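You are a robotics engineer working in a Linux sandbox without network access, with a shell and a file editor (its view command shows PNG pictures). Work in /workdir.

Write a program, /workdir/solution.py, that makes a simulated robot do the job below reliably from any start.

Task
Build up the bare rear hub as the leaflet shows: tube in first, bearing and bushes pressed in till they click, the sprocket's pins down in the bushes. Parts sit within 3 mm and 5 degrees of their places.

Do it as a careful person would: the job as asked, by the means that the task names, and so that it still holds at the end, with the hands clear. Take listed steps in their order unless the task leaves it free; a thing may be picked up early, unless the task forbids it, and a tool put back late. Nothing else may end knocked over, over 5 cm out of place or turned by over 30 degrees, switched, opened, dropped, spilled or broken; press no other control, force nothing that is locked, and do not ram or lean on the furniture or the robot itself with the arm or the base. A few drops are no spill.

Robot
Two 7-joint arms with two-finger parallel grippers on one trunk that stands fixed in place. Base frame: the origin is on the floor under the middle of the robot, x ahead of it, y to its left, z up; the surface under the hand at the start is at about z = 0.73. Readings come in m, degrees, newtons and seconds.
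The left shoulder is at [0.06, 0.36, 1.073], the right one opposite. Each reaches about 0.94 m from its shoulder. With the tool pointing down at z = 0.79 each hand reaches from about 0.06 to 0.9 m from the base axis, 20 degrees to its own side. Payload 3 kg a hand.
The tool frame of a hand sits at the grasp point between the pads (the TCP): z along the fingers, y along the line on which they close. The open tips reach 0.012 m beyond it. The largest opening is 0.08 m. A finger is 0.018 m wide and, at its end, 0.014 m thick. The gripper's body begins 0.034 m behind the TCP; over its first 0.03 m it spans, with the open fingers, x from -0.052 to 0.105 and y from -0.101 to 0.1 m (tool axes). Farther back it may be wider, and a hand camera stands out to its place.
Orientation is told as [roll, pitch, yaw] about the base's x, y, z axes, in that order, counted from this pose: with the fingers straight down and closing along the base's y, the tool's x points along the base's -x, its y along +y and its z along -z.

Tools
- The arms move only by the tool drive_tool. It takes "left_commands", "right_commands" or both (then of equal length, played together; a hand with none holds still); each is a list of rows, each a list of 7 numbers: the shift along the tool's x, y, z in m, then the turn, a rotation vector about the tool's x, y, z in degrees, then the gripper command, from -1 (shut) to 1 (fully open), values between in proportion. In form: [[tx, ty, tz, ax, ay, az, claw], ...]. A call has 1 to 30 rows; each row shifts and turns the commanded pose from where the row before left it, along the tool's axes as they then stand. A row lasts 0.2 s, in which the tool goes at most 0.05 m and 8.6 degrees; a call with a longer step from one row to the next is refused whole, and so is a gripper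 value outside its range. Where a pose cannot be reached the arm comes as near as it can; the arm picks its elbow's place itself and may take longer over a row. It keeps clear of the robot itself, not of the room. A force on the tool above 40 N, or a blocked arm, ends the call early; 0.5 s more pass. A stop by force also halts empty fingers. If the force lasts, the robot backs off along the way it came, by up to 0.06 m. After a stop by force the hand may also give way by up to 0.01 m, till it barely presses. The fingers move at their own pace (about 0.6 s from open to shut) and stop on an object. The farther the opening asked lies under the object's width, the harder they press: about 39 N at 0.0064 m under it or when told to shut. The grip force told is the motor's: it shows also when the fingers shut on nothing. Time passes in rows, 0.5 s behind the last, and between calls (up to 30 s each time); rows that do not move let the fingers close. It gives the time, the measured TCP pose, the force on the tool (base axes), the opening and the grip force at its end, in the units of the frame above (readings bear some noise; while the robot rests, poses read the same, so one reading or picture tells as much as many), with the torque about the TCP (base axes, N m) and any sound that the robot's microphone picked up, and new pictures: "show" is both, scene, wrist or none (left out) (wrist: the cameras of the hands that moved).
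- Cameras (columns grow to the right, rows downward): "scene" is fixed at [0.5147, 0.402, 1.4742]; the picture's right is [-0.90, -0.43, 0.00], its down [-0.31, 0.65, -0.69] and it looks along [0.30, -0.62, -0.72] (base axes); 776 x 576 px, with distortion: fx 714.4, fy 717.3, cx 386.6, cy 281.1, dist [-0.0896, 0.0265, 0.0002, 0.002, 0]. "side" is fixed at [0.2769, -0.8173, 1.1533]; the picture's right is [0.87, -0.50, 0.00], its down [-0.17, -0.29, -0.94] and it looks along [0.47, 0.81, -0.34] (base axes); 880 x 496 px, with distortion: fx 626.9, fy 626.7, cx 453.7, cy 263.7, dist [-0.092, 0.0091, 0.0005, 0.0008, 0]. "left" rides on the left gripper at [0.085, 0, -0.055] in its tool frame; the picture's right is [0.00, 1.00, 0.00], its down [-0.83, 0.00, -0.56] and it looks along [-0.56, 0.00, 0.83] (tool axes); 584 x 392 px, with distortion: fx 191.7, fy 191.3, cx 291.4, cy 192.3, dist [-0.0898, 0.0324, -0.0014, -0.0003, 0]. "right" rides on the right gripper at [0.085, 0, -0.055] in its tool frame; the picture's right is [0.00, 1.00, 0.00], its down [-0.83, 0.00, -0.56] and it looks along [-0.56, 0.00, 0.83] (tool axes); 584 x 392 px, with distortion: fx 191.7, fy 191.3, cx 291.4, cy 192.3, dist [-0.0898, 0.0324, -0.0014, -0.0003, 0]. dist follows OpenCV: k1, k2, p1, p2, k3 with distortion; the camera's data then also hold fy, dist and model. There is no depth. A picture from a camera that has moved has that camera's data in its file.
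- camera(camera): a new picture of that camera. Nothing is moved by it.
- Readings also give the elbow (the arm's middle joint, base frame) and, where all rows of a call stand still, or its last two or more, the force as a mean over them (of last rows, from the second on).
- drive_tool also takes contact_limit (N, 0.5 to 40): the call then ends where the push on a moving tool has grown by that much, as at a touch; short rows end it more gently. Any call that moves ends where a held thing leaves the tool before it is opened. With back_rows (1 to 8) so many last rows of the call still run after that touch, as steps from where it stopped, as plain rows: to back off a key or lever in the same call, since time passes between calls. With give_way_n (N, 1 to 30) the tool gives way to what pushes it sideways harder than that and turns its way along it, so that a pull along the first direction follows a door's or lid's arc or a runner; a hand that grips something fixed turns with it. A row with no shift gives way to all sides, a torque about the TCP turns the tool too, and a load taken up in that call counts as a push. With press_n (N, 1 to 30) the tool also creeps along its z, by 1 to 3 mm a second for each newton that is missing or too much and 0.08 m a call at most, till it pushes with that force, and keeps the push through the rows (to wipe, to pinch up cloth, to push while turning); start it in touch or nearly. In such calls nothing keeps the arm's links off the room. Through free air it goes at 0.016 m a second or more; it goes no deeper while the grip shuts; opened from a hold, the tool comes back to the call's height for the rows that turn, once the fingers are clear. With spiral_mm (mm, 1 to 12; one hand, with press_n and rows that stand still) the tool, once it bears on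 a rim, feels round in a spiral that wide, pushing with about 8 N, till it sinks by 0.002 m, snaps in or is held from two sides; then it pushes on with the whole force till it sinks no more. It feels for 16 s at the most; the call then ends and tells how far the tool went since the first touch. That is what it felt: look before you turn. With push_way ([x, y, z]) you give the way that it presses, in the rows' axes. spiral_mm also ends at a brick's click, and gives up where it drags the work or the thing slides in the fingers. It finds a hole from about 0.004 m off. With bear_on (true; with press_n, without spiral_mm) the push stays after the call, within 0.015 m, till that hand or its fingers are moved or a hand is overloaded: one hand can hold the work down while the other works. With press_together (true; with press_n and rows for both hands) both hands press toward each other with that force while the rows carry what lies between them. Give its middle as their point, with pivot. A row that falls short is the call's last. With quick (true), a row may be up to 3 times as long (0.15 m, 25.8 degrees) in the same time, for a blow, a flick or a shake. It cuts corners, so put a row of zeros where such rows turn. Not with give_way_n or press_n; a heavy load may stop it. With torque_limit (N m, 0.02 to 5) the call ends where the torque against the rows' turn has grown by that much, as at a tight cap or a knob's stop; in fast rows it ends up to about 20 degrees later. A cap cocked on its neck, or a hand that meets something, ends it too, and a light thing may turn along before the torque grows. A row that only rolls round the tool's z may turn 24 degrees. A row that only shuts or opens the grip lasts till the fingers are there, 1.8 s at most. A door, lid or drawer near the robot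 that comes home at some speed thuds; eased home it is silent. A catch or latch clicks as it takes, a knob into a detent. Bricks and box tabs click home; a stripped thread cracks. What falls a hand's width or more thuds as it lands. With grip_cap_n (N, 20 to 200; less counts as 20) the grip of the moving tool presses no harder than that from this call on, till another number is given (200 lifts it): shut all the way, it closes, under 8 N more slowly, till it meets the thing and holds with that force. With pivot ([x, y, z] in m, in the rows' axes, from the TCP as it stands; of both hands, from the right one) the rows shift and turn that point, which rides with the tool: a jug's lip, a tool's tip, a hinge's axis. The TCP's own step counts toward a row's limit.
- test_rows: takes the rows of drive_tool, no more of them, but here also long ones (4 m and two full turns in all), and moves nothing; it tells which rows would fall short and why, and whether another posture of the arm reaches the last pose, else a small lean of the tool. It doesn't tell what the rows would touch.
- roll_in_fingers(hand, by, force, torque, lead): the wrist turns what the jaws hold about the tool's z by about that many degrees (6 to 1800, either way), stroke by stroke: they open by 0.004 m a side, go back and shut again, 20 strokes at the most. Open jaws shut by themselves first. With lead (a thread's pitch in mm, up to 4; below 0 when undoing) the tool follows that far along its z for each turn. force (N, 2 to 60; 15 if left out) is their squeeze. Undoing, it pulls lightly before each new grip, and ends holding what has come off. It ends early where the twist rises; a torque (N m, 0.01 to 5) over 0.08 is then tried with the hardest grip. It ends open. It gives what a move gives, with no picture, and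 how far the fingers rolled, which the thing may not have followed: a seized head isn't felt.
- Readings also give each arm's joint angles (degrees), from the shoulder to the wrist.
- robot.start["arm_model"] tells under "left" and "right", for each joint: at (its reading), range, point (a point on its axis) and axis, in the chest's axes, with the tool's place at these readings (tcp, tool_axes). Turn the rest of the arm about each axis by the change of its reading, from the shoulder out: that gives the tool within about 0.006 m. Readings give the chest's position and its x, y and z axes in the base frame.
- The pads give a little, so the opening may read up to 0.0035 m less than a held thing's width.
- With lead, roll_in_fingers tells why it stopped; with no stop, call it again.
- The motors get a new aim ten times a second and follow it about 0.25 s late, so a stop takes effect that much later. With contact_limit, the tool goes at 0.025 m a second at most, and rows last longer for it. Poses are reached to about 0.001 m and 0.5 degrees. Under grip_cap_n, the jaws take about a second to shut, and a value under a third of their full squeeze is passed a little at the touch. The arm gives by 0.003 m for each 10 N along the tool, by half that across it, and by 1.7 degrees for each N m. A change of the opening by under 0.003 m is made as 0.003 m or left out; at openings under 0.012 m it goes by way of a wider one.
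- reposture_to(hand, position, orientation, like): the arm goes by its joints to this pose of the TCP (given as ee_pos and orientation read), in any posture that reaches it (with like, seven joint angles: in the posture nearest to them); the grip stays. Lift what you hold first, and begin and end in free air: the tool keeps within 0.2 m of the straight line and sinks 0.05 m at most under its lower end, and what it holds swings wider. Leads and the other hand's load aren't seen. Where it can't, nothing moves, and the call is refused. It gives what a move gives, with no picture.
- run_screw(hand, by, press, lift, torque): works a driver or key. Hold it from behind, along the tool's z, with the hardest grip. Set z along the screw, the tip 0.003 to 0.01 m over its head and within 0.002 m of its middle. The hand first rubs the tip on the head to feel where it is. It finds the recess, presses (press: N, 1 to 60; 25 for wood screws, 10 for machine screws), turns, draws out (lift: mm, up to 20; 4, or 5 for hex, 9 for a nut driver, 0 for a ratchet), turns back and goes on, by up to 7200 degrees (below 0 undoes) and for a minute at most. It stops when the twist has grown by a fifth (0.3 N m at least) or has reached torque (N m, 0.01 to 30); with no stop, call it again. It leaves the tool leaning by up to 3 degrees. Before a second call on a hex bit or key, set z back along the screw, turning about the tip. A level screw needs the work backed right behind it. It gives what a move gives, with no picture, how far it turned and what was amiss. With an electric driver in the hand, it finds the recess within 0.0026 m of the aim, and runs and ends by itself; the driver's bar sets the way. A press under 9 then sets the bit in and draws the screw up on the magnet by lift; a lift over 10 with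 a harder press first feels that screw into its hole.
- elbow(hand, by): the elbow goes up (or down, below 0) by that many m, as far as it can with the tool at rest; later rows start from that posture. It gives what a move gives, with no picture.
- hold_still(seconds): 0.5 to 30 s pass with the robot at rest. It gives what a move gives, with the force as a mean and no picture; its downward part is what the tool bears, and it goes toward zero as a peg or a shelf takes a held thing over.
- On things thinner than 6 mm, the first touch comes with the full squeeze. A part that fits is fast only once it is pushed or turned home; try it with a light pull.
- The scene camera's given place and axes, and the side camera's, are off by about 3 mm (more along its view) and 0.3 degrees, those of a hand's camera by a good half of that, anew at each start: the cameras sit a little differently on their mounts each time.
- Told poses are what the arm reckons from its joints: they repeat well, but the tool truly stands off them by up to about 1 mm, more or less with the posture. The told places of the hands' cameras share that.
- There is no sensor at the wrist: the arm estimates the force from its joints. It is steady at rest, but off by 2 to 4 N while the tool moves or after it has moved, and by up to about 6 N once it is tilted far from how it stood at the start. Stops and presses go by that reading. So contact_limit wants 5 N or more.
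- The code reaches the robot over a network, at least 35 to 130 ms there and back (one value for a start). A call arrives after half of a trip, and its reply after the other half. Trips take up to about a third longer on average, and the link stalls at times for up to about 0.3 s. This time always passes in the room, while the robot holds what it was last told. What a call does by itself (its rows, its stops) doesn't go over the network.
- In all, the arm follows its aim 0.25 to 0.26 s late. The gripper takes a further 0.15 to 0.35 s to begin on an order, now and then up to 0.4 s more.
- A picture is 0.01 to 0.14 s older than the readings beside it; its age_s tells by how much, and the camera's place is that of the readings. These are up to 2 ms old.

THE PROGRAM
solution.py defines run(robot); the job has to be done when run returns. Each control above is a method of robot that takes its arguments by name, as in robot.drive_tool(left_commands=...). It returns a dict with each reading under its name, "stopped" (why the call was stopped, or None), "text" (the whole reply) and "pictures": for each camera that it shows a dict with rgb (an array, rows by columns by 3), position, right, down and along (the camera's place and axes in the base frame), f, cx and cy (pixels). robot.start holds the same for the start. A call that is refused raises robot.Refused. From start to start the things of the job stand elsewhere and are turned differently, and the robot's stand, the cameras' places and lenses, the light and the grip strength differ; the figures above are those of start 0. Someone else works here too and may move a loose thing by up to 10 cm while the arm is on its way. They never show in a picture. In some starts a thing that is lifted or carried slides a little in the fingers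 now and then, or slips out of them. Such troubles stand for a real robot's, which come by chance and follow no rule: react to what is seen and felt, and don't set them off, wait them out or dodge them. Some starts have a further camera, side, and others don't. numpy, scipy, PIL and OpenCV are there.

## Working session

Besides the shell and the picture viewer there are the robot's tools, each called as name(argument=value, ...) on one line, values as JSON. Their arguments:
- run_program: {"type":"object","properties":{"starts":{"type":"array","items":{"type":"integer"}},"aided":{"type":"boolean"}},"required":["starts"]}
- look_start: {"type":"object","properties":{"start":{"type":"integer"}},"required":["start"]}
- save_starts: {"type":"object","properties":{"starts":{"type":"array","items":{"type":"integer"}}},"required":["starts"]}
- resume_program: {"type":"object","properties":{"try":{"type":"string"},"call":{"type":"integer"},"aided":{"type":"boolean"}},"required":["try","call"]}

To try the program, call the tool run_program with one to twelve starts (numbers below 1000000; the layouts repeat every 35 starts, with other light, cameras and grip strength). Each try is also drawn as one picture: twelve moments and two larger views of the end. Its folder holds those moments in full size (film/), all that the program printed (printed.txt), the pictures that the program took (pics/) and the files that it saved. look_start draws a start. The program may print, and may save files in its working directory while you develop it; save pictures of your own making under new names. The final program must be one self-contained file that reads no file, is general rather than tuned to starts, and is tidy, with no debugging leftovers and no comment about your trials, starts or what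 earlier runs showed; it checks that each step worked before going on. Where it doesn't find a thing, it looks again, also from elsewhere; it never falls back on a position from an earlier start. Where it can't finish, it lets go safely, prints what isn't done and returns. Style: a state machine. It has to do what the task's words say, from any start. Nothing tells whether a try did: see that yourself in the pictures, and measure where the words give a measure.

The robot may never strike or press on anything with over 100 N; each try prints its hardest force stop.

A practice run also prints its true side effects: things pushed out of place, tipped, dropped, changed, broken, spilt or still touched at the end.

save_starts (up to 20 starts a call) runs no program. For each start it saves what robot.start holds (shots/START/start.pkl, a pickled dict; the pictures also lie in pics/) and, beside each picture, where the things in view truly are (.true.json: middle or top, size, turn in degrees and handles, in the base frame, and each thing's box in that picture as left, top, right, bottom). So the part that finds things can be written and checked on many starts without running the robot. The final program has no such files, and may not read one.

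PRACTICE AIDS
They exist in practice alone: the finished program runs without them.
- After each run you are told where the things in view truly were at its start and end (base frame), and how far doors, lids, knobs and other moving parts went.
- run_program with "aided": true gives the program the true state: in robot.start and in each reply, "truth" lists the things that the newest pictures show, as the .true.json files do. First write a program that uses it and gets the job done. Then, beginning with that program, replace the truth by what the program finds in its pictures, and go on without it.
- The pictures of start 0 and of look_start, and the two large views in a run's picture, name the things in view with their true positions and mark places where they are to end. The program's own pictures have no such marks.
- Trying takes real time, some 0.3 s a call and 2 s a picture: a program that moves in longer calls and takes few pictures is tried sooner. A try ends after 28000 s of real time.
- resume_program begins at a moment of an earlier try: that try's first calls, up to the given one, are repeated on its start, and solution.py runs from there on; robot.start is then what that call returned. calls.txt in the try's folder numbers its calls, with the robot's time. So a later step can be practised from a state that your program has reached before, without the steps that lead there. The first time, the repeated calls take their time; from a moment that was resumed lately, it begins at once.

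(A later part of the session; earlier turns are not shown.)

```bash
cd /workdir; ls runs/004_start22 runs/004_start22/pics; head -c 7000 runs/004_start22/printed.txt | tail -c 5000; cat runs/004_start22/calls.txt | head -20
```

```text
runs/004_start22:
calls.txt
film
film.png
pics
printed.txt
solution.py

runs/004_start22/pics:
000_left.json
000_left.png
000_right.json
000_right.png
000_scene.json
000_scene.png
000_side.json
000_side.png
003_right.json
003_right.png
005_right.json
005_right.png
008_right.json
008_right.png
009_side.json
009_side.png
010_scene.json
010_scene.png
012_right.json
012_right.png
014_right.json
014_right.png
015_side.json
015_side.png
016_scene.json
016_scene.png
018_right.json
018_right.png
020_right.json
020_right.png
021_side.json
021_side.png
022_scene.json
022_scene.png
024_right.json
024_right.png
026_right.json
026_right.png
031_right.json
031_right.png
033_right.json
033_right.png
036_right.json
036_right.png
038_right.json
038_right.png
040_right.json
040_right.png
042_right.json
042_right.png
028], 'yaw': 70.0, 'tilt': 0, 'foot_top_z': [0.73, 0.758]}], 'collar block': [{'name': 'collar block', 'centre': [0.775, -0.32, 0.737], 'size': [0.05, 0.05, 0.014], 'yaw': -90.0, 'tilt': 0, 'foot_top_z': [0.73, 0.744]}], 'blue plastic tray': [{'name': 'blue plastic tray', 'centre': [0.76, 0.395, 0.745], 'size': [0.37, 0.39, 0.03], 'yaw': -90.0, 'tilt': 0, 'foot_top_z': [0.73, 0.76]}]}
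move left [0.5  0.35 1.05] err mm [-0.5  0.4  0.4] deg [-0.2 -0.1 -0.1] F [0.4, -0.6, -0.1] gap 0.08 [5.5, -17.3, -4.2, 140.6, -1.3, 56.6, 2.1] t 1.4  
time_s: 1.4
left_ee_pos: [0.4995, 0.3504, 1.0504]
left_orientation: [-0.2, -0.1, -0.1]
left_ft_force: [0.4, -0.6, -0.1]
left_moment: [0.18, 0.19, -0.26]
left_finger_gap: 0.08
left_finger_force: 0.2
left_joint angles: [5.5, -17.3, -4.2, 140.6, -1.3, 56.6, 2.1]
left_elbow: [0.0447, 0.367, 1.3991]
right_ee_pos: [0.5346, -0.2512, 1.0519]
right_orientation: [0.0, 0.0, 0.1]
right_ft_force: [0.1, 0.3, 0.1]
right_moment: [-0.01, 0.02, 0.05]
right_finger_gap: 0.08
right_finger_force: 0.1
right_joint angles: [7.0, -9.2, 5.7, 132.0, 1.1, 57.1, 12.0]
right_elbow: [0.089, -0.3481, 1.398]
left joints allow a turn about the tool's z of: [220.0, -120.0]
chest position: [0.0002, -0.0001, 1.073]
chest axes: [[1.0, 0.0, -0.0001], [0.0, 1.0, 0.0001], [0.0001, -0.0001, 1.0]]
{'stopped': None, 'time_s': 1.4, 'left_ee_pos': [0.4995, 0.3504, 1.0504], 'left_orientation': [-0.2, -0.1, -0.1], 'left_ft_force': [0.4, -0.6, -0.1], 'left_moment': [0.18, 0.19, -0.26], 'left_finger_gap': 0.08, 'left_finger_force': 0.2, 'left_joint angles': [5.5, -17.3, -4.2, 140.6, -1.3, 56.6, 2.1], 'left_elbow': [0.0447, 0.367, 1.3991], 'right_ee_pos': [0.5346, -0.2512, 1.0519], 'right_orientation': [0.0, 0.0, 0.1], 'right_ft_force': [0.1, 0.3, 0.1], 'right_moment': [-0.01, 0.02, 0.05], 'right_finger_gap': 0.08, 'right_finger_force': 0.1, 'right_joint angles': [7.0, -9.2, 5.7, 132.0, 1.1, 57.1, 12.0], 'right_elbow': [0.089, -0.3481, 1.398], "left joints allow a turn about the tool's z of": [220.0, -120.0], 'chest position': [0.0002, -0.0001, 1.073], 'chest axes': [[1.0, 0.0, -0.0001], [0.0, 1.0, 0.0001], [0.0001, -0.0001, 1.0]], 'pictures': {}}
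move right [ 0.699 -0.18   0.93 ] err mm [-0.1 -0.5  0.9] deg [-0.   0.1  0.1] F [-0.9, -0.7, -0.2] gap 0.08 [10.1, 28.8, 6.4, 99.6, -3.9, 51.9, 18.0] t 3.1  
taken
dict_keys(['stopped', 'text', 'taken', 'truth', 'pictures'])
move right [ 0.759 -0.18   0.87 ] err mm [ 0.8  0.3 -0.9] deg [0.1 0.1 0.1] F [-1.0, -0.4, 0.8] gap 0.08 [10.3, 44.2, 5.4, 83.2, -4.6, 52.9, 16.8] t 4.5  
move right [ 0.759 -0.18   0.845] err mm [0.  0.3 0.4] deg [-0.1 -0.3 -0.4] F [-1.6, 1.5, -0.1] gap 0.08 [10.6, 46.1, 5.0, 83.6, -4.8, 50.3, 17.5] t 5.5  
move right [ 0.759 -0.18   0.87 ] err mm [-0.5 -0.3  0.3] deg [-0.21 -0.07  0.4 ] F [0.5, -0.3, -0.8] gap 0.08 [4.1, 44.5, 13.3, 83.5, -11.9, 53.3, -24.5] t 7.5  
move right [ 0.759 -0.18   0.87 ] err mm [ 0.1  0.  -0.2] deg [0.3 0.3 0.1] F [0.5, 0.0, 0.4] gap 0.08 [-2.0, 46.2, 21.3, 82.8, -18.3, 54.7, -66.1] t 9.3  
move right [ 0.729 -0.18   0.87 ] err mm [ 0.2 -0.2 -0.2] deg [-0.15 -0.26 -0.2 ] F [1.4, 2.0, -0.5] gap 0.08 [-7.3, 39.8, 26.8, 97.8, -35.9, 43.5, -110.9] t 11.6  
move right [ 0.729 -0.18   0.87 ] err mm [-0.6  0.4  0.5] deg [ 0.27  0.05 -0.07] F [0.9, -2.1, -0.1] gap 0.08 [-14.1, 38.0, 28.1, 108.4, -53.4, 18.2, -136.3] t 13.5  
move right [ 0.709 -0.18   0.845] err mm [ 0.4  0.  -0.4] deg [-0.12  0.18 -0.05] F [2.1, -0.6, 0.7] gap 0.08 [-5.1, 37.1, 15.6, 111.0, -67.9, 7.5, -119.1] t 14.7  
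move right [ 0.759 -0.18   0.845] err mm [ 0.  -0.2  0.7] deg [ 0.02 -0.1  -0.1 ] F [-0.7, -1.4, -0.8] gap 0.08 [-12.1, 44.8, 26.6, 100.5, -53.7, 19.4, -138.1] t 15.7  
move right [ 0.759 -0.18   0.9  ] err mm [-0.1 -0.5 -1.3] deg [ 0.03 -0.2  -0.1 ] F [-0.9, 0.4, -0.7] gap 0.08 [-15.7, 39.4, 31.5, 102.7, -49.0, 23.3, -142.1] t 16.7  
move right [ 0.591 -0.192  0.9  ] err mm [ 0.2 -0.8  1. ] deg [-0.05 -0.21  0.16] F [1.4, 1.3, 0.4] gap 0.08 [-17.6, 15.8, 28.4, 136.4, -58.2, 7.9, -125.4] t 18.2  
move right [ 0.541 -0.192  0.8  ] err mm [-0.5  0.3  1.5] deg [ 0.05  0.21 -0.25] F [1.2, -1.4, 1.1] gap 0.08 [-11.4, 27.6, 23.1, 130.9, -127.1, 11.0, -58.0] t 19.4  
move right [ 0.591 -0.192  0.8  ] err mm [ 0.1  0.3 -0.8] deg [-0.28  0.46  0.1 ] F [-2.6, 1.4, -0.2] gap 0.08 [-15.5, 33.7, 31.2, 122.8, -32.8, 32.4, -60.1] t 22.4  
move right [ 0.591 -0.192  0.8  ] err mm [-0.3 -0.3  0.2] deg [ 0.2 -0.3  0.2] F [-0.6, 0.2, -1.9] gap 0.08 [3.1, 29.0, 13.3, 124.9, -13.9, 27.1, 27.0] t 25.7  
move right [ 0.541 -0.192  0.8  ] err mm [-0.2  0.   0.5] deg [0.28 0.1  0.  ] F [-1.0, -0.3, -1.3] gap 0.08 [38.3, 25.5, -23.3, 142.3, -36.5, -6.4, 55.7] t 26.9  
move right [ 0.491 -0.192  0.78 ] err mm [ 0.4  0.4 -0.7] deg [-0.   0.2  0.2] F [1.9, -0.5, 0.0] gap 0.08 [71.1, 40.4, -47.1, 152.5, -21.6, -29.8, 59.2] t 28.0  
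move right [ 0.491 -0.192  0.9  ] err mm [-1.1  1.3  0.2] deg [-0.4 -0.5  0.1] F [2.4, 1.3, -1.0] gap 0.08 [25.1, 2.5, -3.5, 144.8, -0.7, 32.4, 22.1] t 29.5  
1 1.4 s drive_tool
2 3.1 s drive_tool
3 3.2 s camera
4 4.5 s drive_tool
5 4.6 s camera
6 5.5 s drive_tool
7 5.5 s camera
8 5.6 s camera
9 5.7 s camera
10 7.5 s drive_tool
11 7.5 s camera
12 9.3 s drive_tool
13 9.3 s camera
14 9.4 s camera
15 9.4 s camera
16 11.6 s drive_tool
17 11.7 s camera
18 13.5 s drive_tool
19 13.6 s camera
20 13.7 s camera
```

View /workdir/runs/004_start22/film.png

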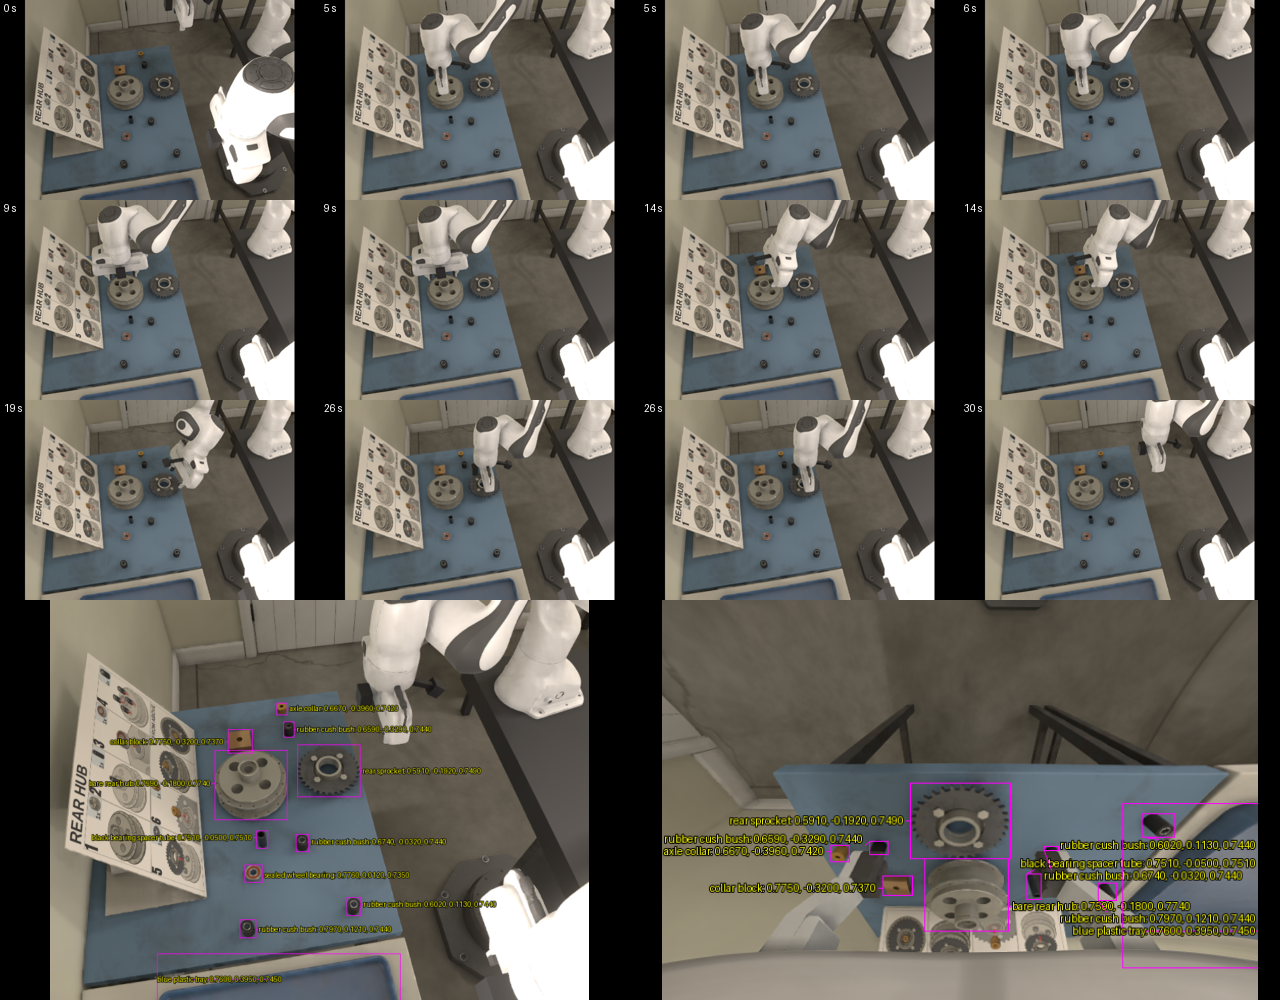

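```bash
cd /workdir; cat > dev/tile.py <<'E'
import sys, numpy as np, cv2, os
# tile.py out ncols scale files...
out=sys.argv[1]; n=int(sys.argv[2]); sc=float(sys.argv[3]); ims=[]
for f in sys.argv[4:]:
    crop=None
    if ':' in f: f,c=f.split(':'); crop=[int(x) for x in c.split(',')]
    im=cv2.imread(f)
    if crop: im=im[crop[1]:crop[3],crop[0]:crop[2]]
    im=cv2.resize(im,None,fx=sc,fy=sc,interpolation=cv2.INTER_CUBIC)
    cv2.putText(im,os.path.basename(f)[:-4],(5,18),0,0.6,(0,255,255),1)
    ims.append(im)
H=max(i.shape[0] for i in ims);W=max(i.shape[1] for i in ims)
ims=[cv2.copyMakeBorder(i,0,H-i.shape[0],0,W-i.shape[1],0) for i in ims]
while len(ims)%n: ims.append(ims[0]*0)
cv2.imwrite(out,np.vstack([np.hstack(ims[k:k+n]) for k in range(0,len(ims),n)]))
E
cd runs/004_start22/pics; python3 /workdir/dev/tile.py /workdir/dev/t.png 3 1 003_right.png 008_right.png 014_right.png 020_right.png 024_right.png 026_right.png 031_right.png 036_right.png 040_right.png;  python3 /workdir/dev/tile.py /workdir/dev/t2.png 2 1 009_side.png 015_side.png 021_side.png 022_scene.png
```

```text
(no output)
```

View /workdir/dev/t.png

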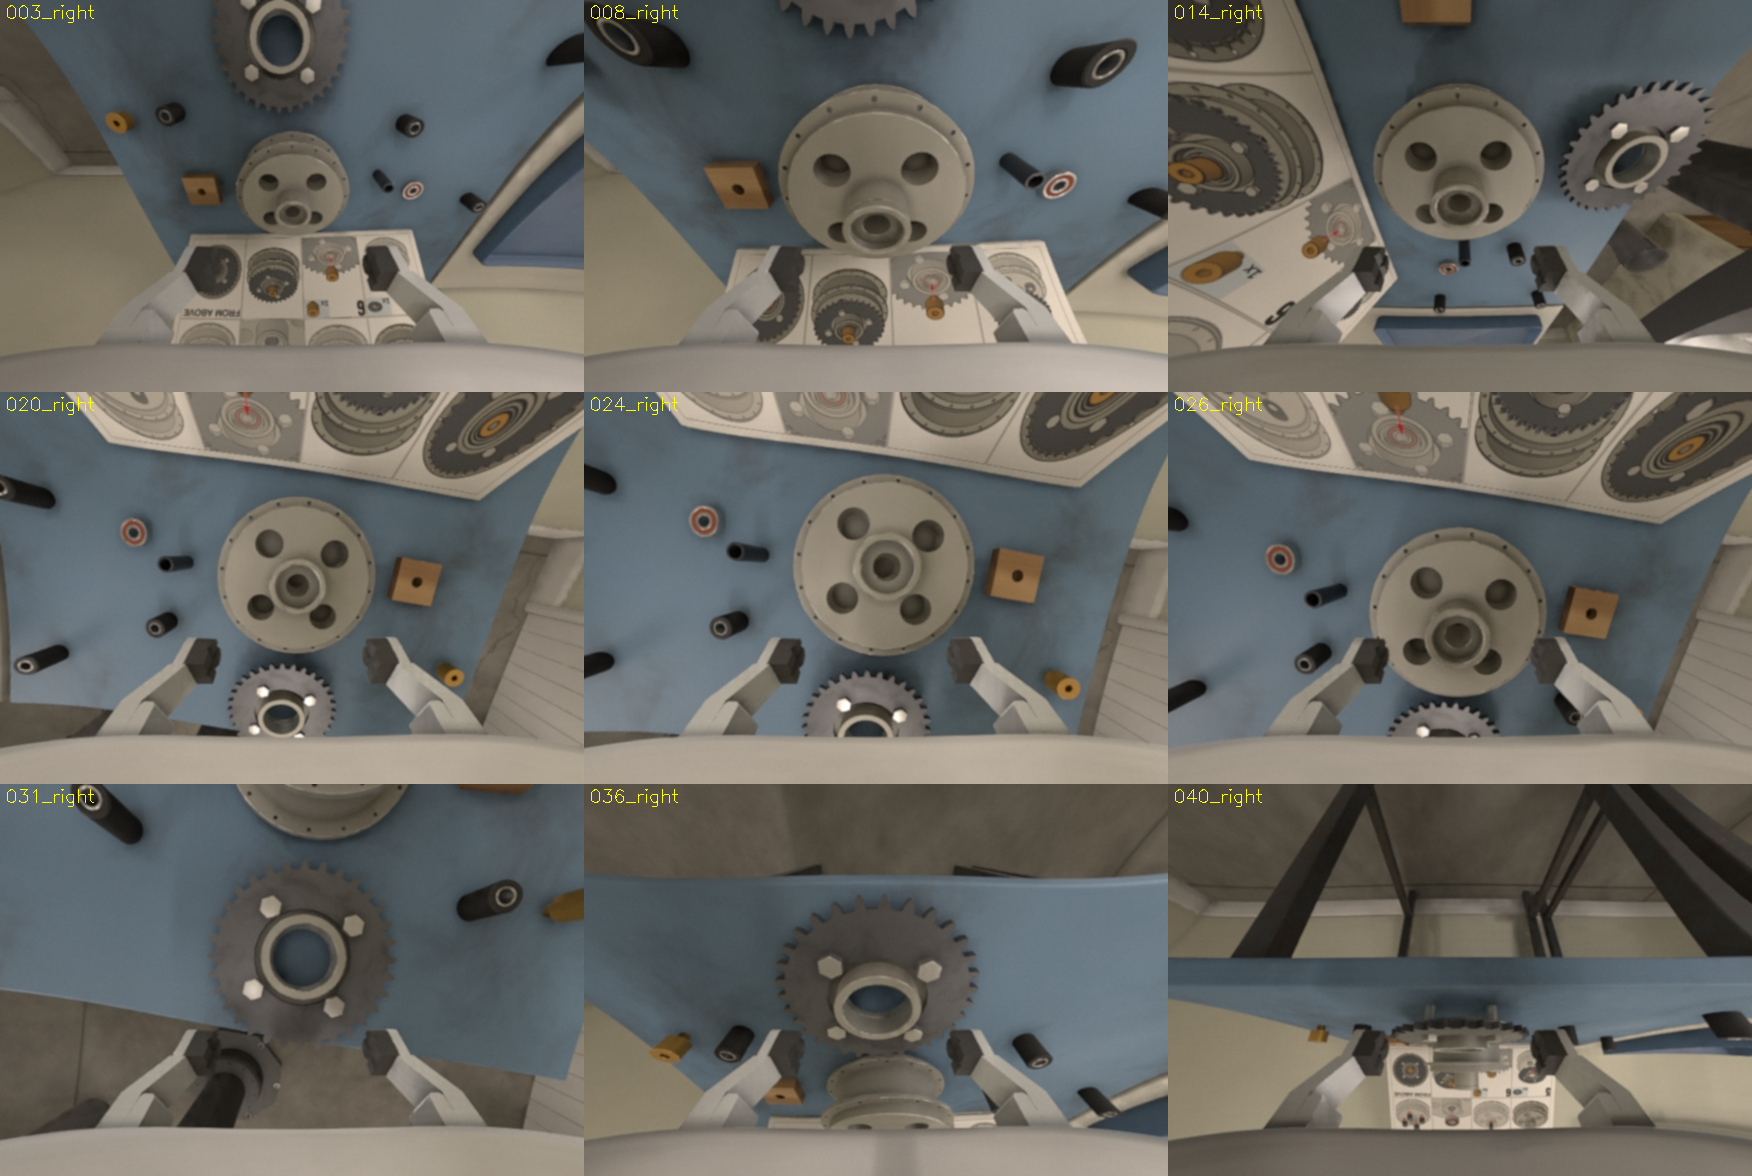

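View /workdir/dev/t2.png

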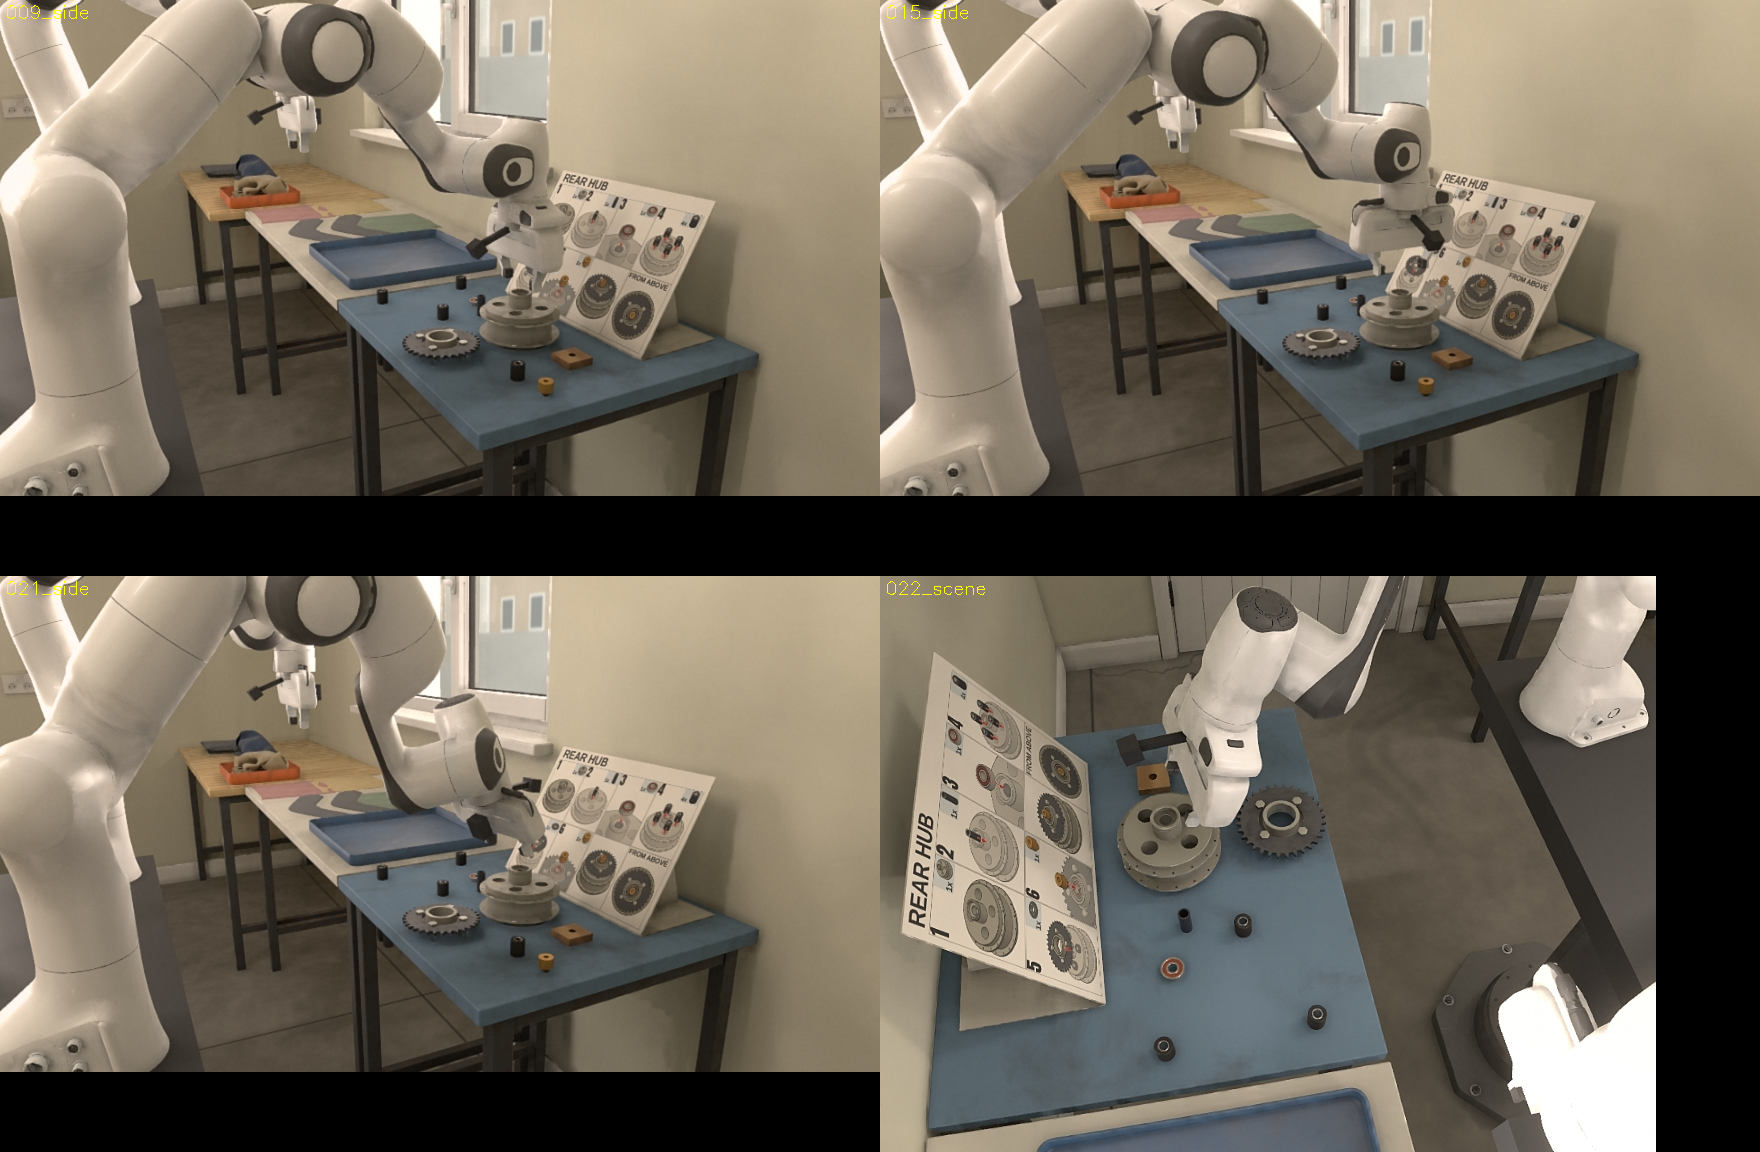

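```bash
cd /workdir; cat > dev/cam0.py <<'E'
import numpy as np, cv2, json
class Cam:
    def __init__(s,d,rgb=None):
        s.p=np.array(d['position'],float); R=np.array([d['right'],d['down'],d['along']],float)
        u,_,v=np.linalg.svd(R); s.R=u@v
        s.fx=d['f']; s.fy=d.get('fy',d['f']); s.cx=d['cx']; s.cy=d['cy']; s.k=np.array(d.get('dist',[0]*5),float)
        s.rgb=d['rgb'] if rgb is None else rgb
    def project(s,P):
        Q=(np.asarray(P,float)-s.p)@s.R.T
        z=np.maximum(Q[...,2],1e-4); x=Q[...,0]/z; y=Q[...,1]/z
        r2=np.minimum(x*x+y*y,9); k1,k2,p1,p2,k3=s.k
        g=1+r2*(k1+r2*(k2+r2*k3))
        return np.stack([s.fx*(x*g+2*p1*x*y+p2*(r2+2*x*x))+s.cx, s.fy*(y*g+p1*(r2+2*y*y)+2*p2*x*y)+s.cy],-1)
    def ray(s,uv):
        uv=np.asarray(uv,float).reshape(-1,1,2)
        K=np.array([[s.fx,0,s.cx],[0,s.fy,s.cy],[0,0,1]])
        q=cv2.undistortPointsIter(uv,K,s.k,None,None,(3,50,1e-9)).reshape(-1,2)
        d=np.c_[q,np.ones(len(q))]@s.R
        return d/np.linalg.norm(d,axis=1,keepdims=True)
    def onz(s,uv,z):
        d=s.ray(uv); return s.p+d*((z-s.p[2])/d[:,2:3])
    def ortho(s,c,z,half,res):
        n=int(2*half/res); g=(np.arange(n)-n/2+.5)*res
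        X,Y=np.meshgrid(g,-g)
        uv=s.project(np.stack([X+c[0],Y+c[1],np.full_like(X,z)],-1)).astype(np.float32)
        return cv2.remap(s.rgb,uv[...,0],uv[...,1],cv2.INTER_CUBIC)
def load(f):
    f=f.replace('.png','')
    return Cam(json.load(open(f+'.json')),cv2.imread(f+'.png')[:,:,::-1].copy())
def circ(c,r,z,n=72):
    a=np.linspace(0,2*np.pi,n,endpoint=False); return np.stack([c[0]+r*np.cos(a),c[1]+r*np.sin(a),np.full(n,z)],-1)
def tri(cams,uvs):
    A=np.zeros((3,3));b=np.zeros(3)
    for c,uv in zip(cams,uvs):
        d=c.ray(uv)[0]; M=np.eye(3)-np.outer(d,d); A+=M; b+=M@c.p
    return np.linalg.solve(A,b)
E
cd runs/004_start22/pics; python3 /workdir/dev/tile.py /workdir/dev/t.png 2 4 008_right.png:185,70,400,265 024_right.png:195,75,410,270 031_right.png:195,70,410,265 036_right.png:185,100,400,295
```

```text
(no output)
```

View /workdir/dev/t.png

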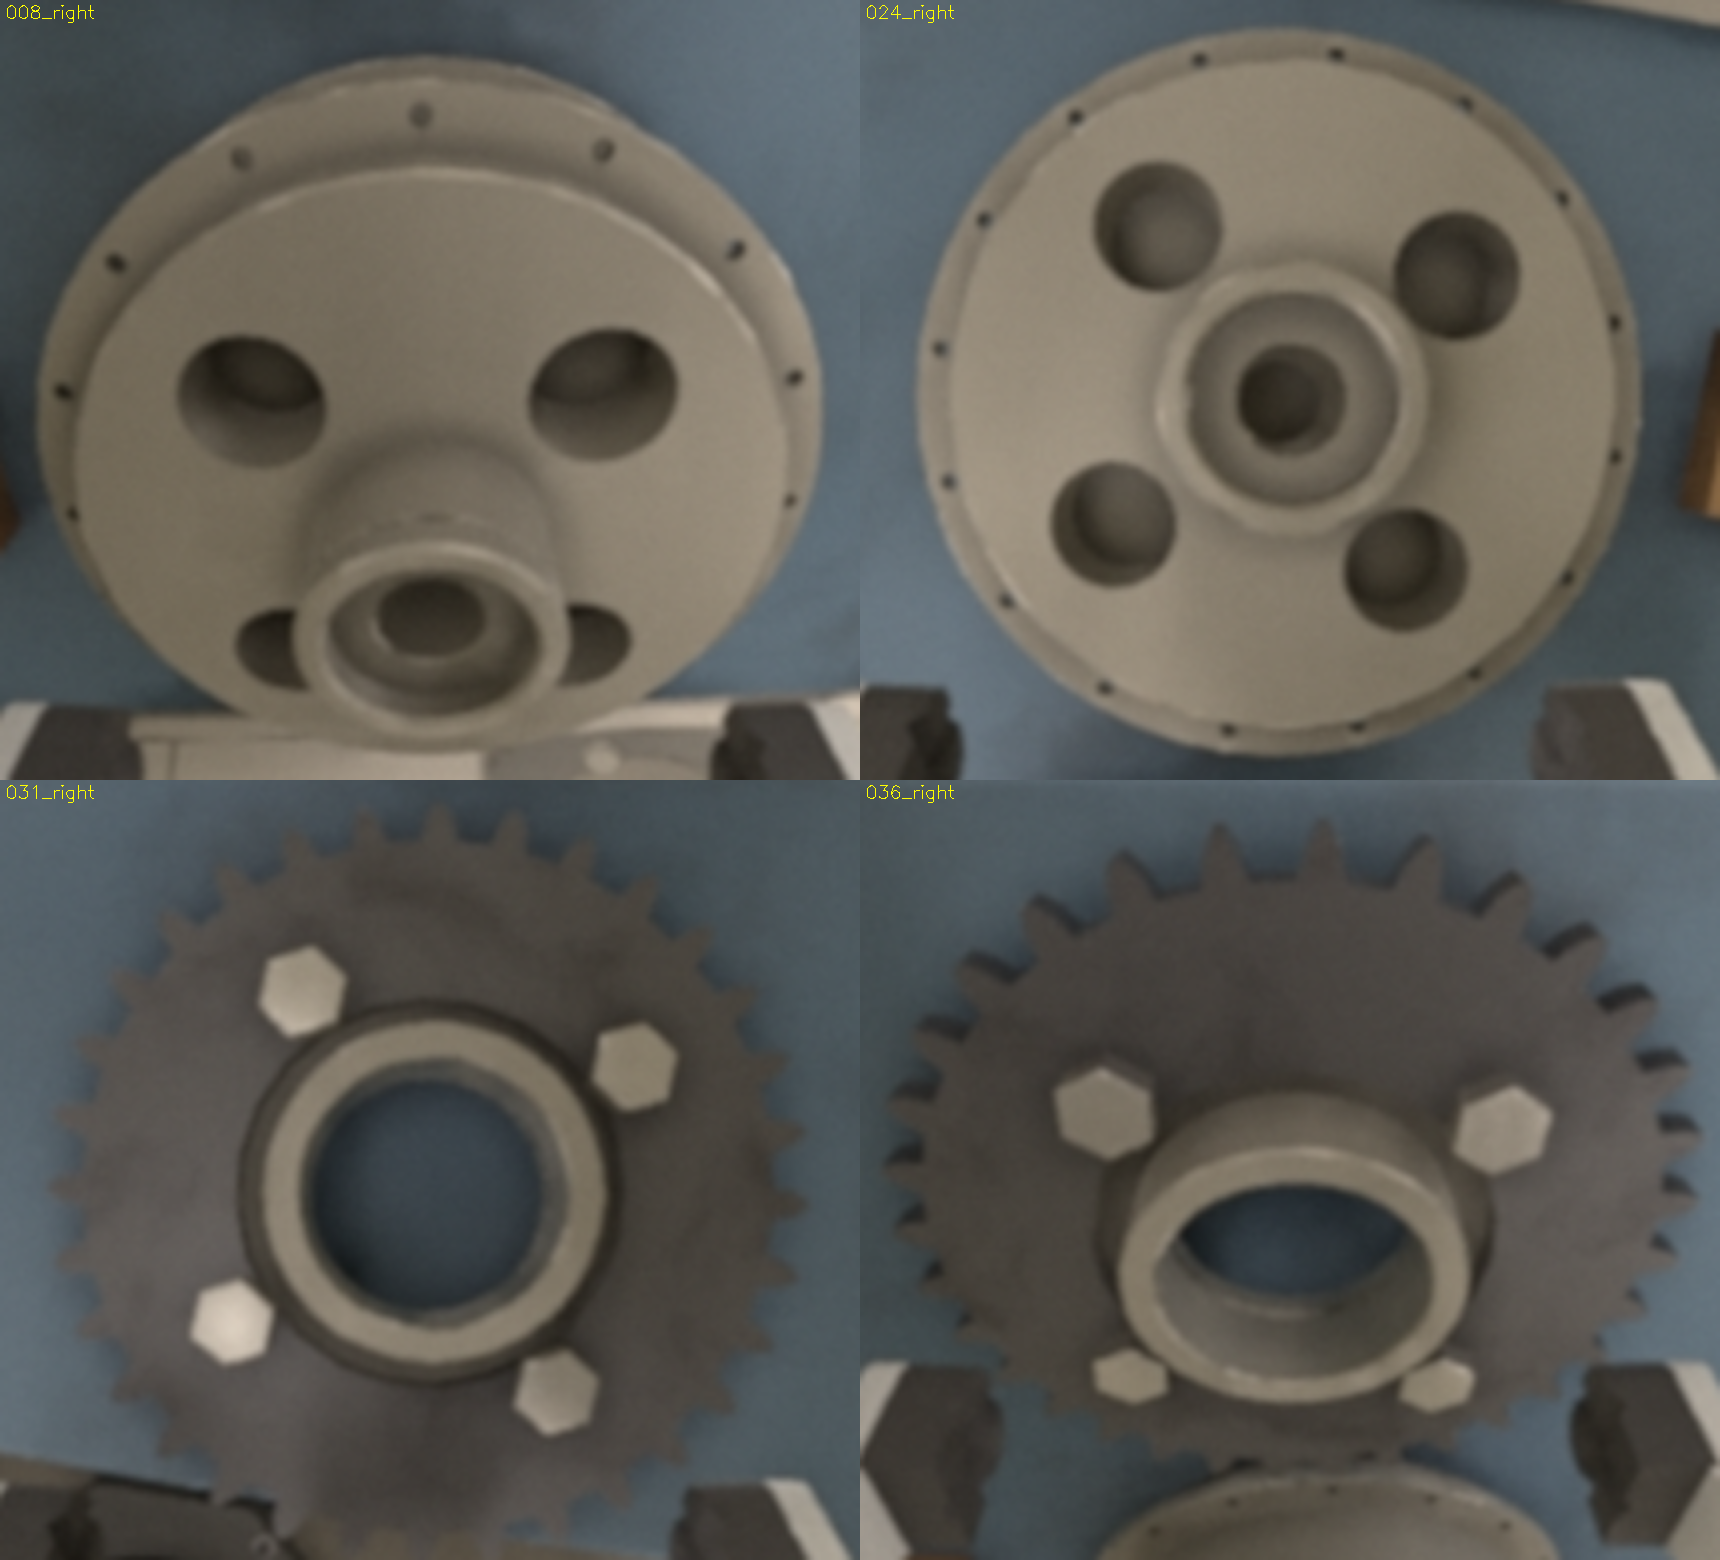

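```bash
cd /workdir; cat > dev/geo1.py <<'E'
import sys; sys.path.insert(0,'/workdir/dev')
from cam0 import *
from scipy.optimize import least_squares
from scipy.spatial.transform import Rotation as Rot
from scipy.ndimage import map_coordinates, gaussian_filter
import copy
D='runs/004_start22/pics/'
hv=[load(D+n+'_right') for n in '003 005 008 012 014 018 020 024 026'.split()]
def corr(c,m):
    k=copy.copy(c); k.p=c.p+c.R.T@m[:3]*1e-3; k.R=Rot.from_rotvec(np.radians(m[3:6])).as_matrix()@c.R; return k
names='hx hy yaw pr pcd zf bor bir zb fr borer zs flr zfl'.split()
x0=np.r_[np.zeros(6),759,-180,46,12.2,42,790,21,16.3,818,63,9,808,74,780]
def circles(x):
    g=dict(zip(names,x[6:])); c=np.array([g['hx'],g['hy']])/1e3; out=[]
    for k in range(4):
        a=np.radians(g['yaw']+90*k); out.append((c+g['pcd']/1e3*np.array([np.cos(a),np.sin(a)]),g['pr']/1e3,g['zf']/1e3,1))
    out+= [(c,g['bir']/1e3,g['zb']/1e3,1),(c,g['bor']/1e3,g['zb']/1e3,-1),(c,g['fr']/1e3,g['zf']/1e3,-1),(c,g['borer']/1e3,g['zs']/1e3,1),(c,g['flr']/1e3,g['zfl']/1e3,0)]
    return out
def pts(x,cam):
    k=corr(cam,x[:6]); return np.concatenate([k.project(circ(c,r,z,48)) for c,r,z,_ in circles(x)])
x=x0.copy()
for it,w in enumerate([7,5,4,3,2,2,1.5,1.5]):
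    obs=[]
    for cam in hv:
        gray=gaussian_filter(cam.rgb.astype(float).mean(2),0.7)
        P=pts(x,cam).reshape(-1,48,2); T=np.roll(P,-1,1)-np.roll(P,1,1); N=np.stack([T[...,1],-T[...,0]],-1); N/=np.linalg.norm(N,axis=-1,keepdims=True)
        N*=np.sign(((P-P.mean(1,keepdims=True))*N).sum(-1,keepdims=True))
        pol=np.repeat([c[3] for c in circles(x)],48); P=P.reshape(-1,2);N=N.reshape(-1,2)
        t=np.arange(-w-.5,w+.51,.1); S=P[:,None]+N[:,None]*t[None,:,None]
        v=map_coordinates(gray,[S[...,1],S[...,0]],order=3); g=(v[:,10:]-v[:,:-10]); tt=t[5:-5]
        g=np.where(pol[:,None]==0,abs(g),g*pol[:,None]); j=g.argmax(1); ok=(j>0)&(j<len(tt)-1)&(g.max(1)>3)
        obs.append((P+N*tt[j][:,None],N,ok))
    def res(x): return np.concatenate([(((pts(x,c)-o[0])*o[1]).sum(1))[o[2]] for c,o in zip(hv,obs)]+[x[:3]/1.7*.3,x[3:6]/.17*.3])
    r=least_squares(res,x,loss='cauchy',f_scale=max(.3,w/6)); x=r.x
    print(x[:6].round(2),dict(zip(names,x[6:].round(2).tolist())),np.median(abs(r.fun)).round(3))
np.save('dev/m22.npy',x[:6])
ims=[]
for cam in [hv[2],hv[4],hv[7],hv[8]]:
    im=cv2.resize(cam.rgb[:,:,::-1],None,fx=3,fy=3,interpolation=cv2.INTER_CUBIC)
    for p in pts(x,cam): cv2.circle(im,tuple(((p+.5)*3-.5).round().astype(int).tolist()),1,(0,0,255),-1)
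    ims.append(im[220:920,550:1200])
cv2.imwrite('dev/t.png',np.vstack([np.hstack(ims[:2]),np.hstack(ims[2:])]))
E
python3 dev/geo1.py
```

```text
[ 0.42 -0.58 -1.08  0.03 -0.   -0.79] {'hx': 758.69, 'hy': -180.13, 'yaw': 44.97, 'pr': 11.81, 'pcd': 40.19, 'zf': 791.01, 'bor': 20.94, 'bir': 16.36, 'zb': 818.09, 'fr': 63.99, 'borer': 8.68, 'zs': 811.09, 'flr': 74.51, 'zfl': 780.29} 0.301
[ 0.45 -0.72 -1.06  0.07  0.01 -0.78] {'hx': 758.73, 'hy': -180.15, 'yaw': 45.0, 'pr': 11.95, 'pcd': 40.18, 'zf': 790.94, 'bor': 20.96, 'bir': 16.38, 'zb': 817.99, 'fr': 63.98, 'borer': 8.75, 'zs': 811.19, 'flr': 74.49, 'zfl': 780.47} 0.257
[ 0.44 -0.74 -1.14  0.08  0.   -0.79] {'hx': 758.74, 'hy': -180.15, 'yaw': 44.98, 'pr': 11.95, 'pcd': 40.2, 'zf': 790.96, 'bor': 20.99, 'bir': 16.4, 'zb': 817.99, 'fr': 63.97, 'borer': 8.73, 'zs': 811.27, 'flr': 74.54, 'zfl': 780.51} 0.255
[ 0.49 -0.78 -1.21  0.1   0.02 -0.8 ] {'hx': 758.75, 'hy': -180.15, 'yaw': 44.97, 'pr': 11.95, 'pcd': 40.22, 'zf': 790.99, 'bor': 21.02, 'bir': 16.4, 'zb': 818.02, 'fr': 63.94, 'borer': 8.71, 'zs': 811.38, 'flr': 74.53, 'zfl': 780.64} 0.223
[ 0.53 -0.77 -1.28  0.1   0.03 -0.8 ] {'hx': 758.76, 'hy': -180.15, 'yaw': 44.96, 'pr': 11.95, 'pcd': 40.23, 'zf': 791.02, 'bor': 21.07, 'bir': 16.4, 'zb': 818.01, 'fr': 63.91, 'borer': 8.69, 'zs': 811.44, 'flr': 74.54, 'zfl': 780.73} 0.214
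[ 0.54 -0.76 -1.27  0.1   0.03 -0.8 ] {'hx': 758.76, 'hy': -180.15, 'yaw': 44.96, 'pr': 11.95, 'pcd': 40.23, 'zf': 791.01, 'bor': 21.07, 'bir': 16.4, 'zb': 818.01, 'fr': 63.9, 'borer': 8.69, 'zs': 811.44, 'flr': 74.54, 'zfl': 780.73} 0.202
[ 0.56 -0.77 -1.3   0.1   0.04 -0.81] {'hx': 758.77, 'hy': -180.15, 'yaw': 44.95, 'pr': 11.95, 'pcd': 40.24, 'zf': 791.03, 'bor': 21.11, 'bir': 16.41, 'zb': 818.02, 'fr': 63.88, 'borer': 8.69, 'zs': 811.45, 'flr': 74.55, 'zfl': 780.74} 0.202
[ 0.56 -0.77 -1.3   0.1   0.04 -0.81] {'hx': 758.77, 'hy': -180.15, 'yaw': 44.95, 'pr': 11.95, 'pcd': 40.24, 'zf': 791.04, 'bor': 21.11, 'bir': 16.4, 'zb': 818.03, 'fr': 63.87, 'borer': 8.69, 'zs': 811.46, 'flr': 74.55, 'zfl': 780.75} 0.201
```

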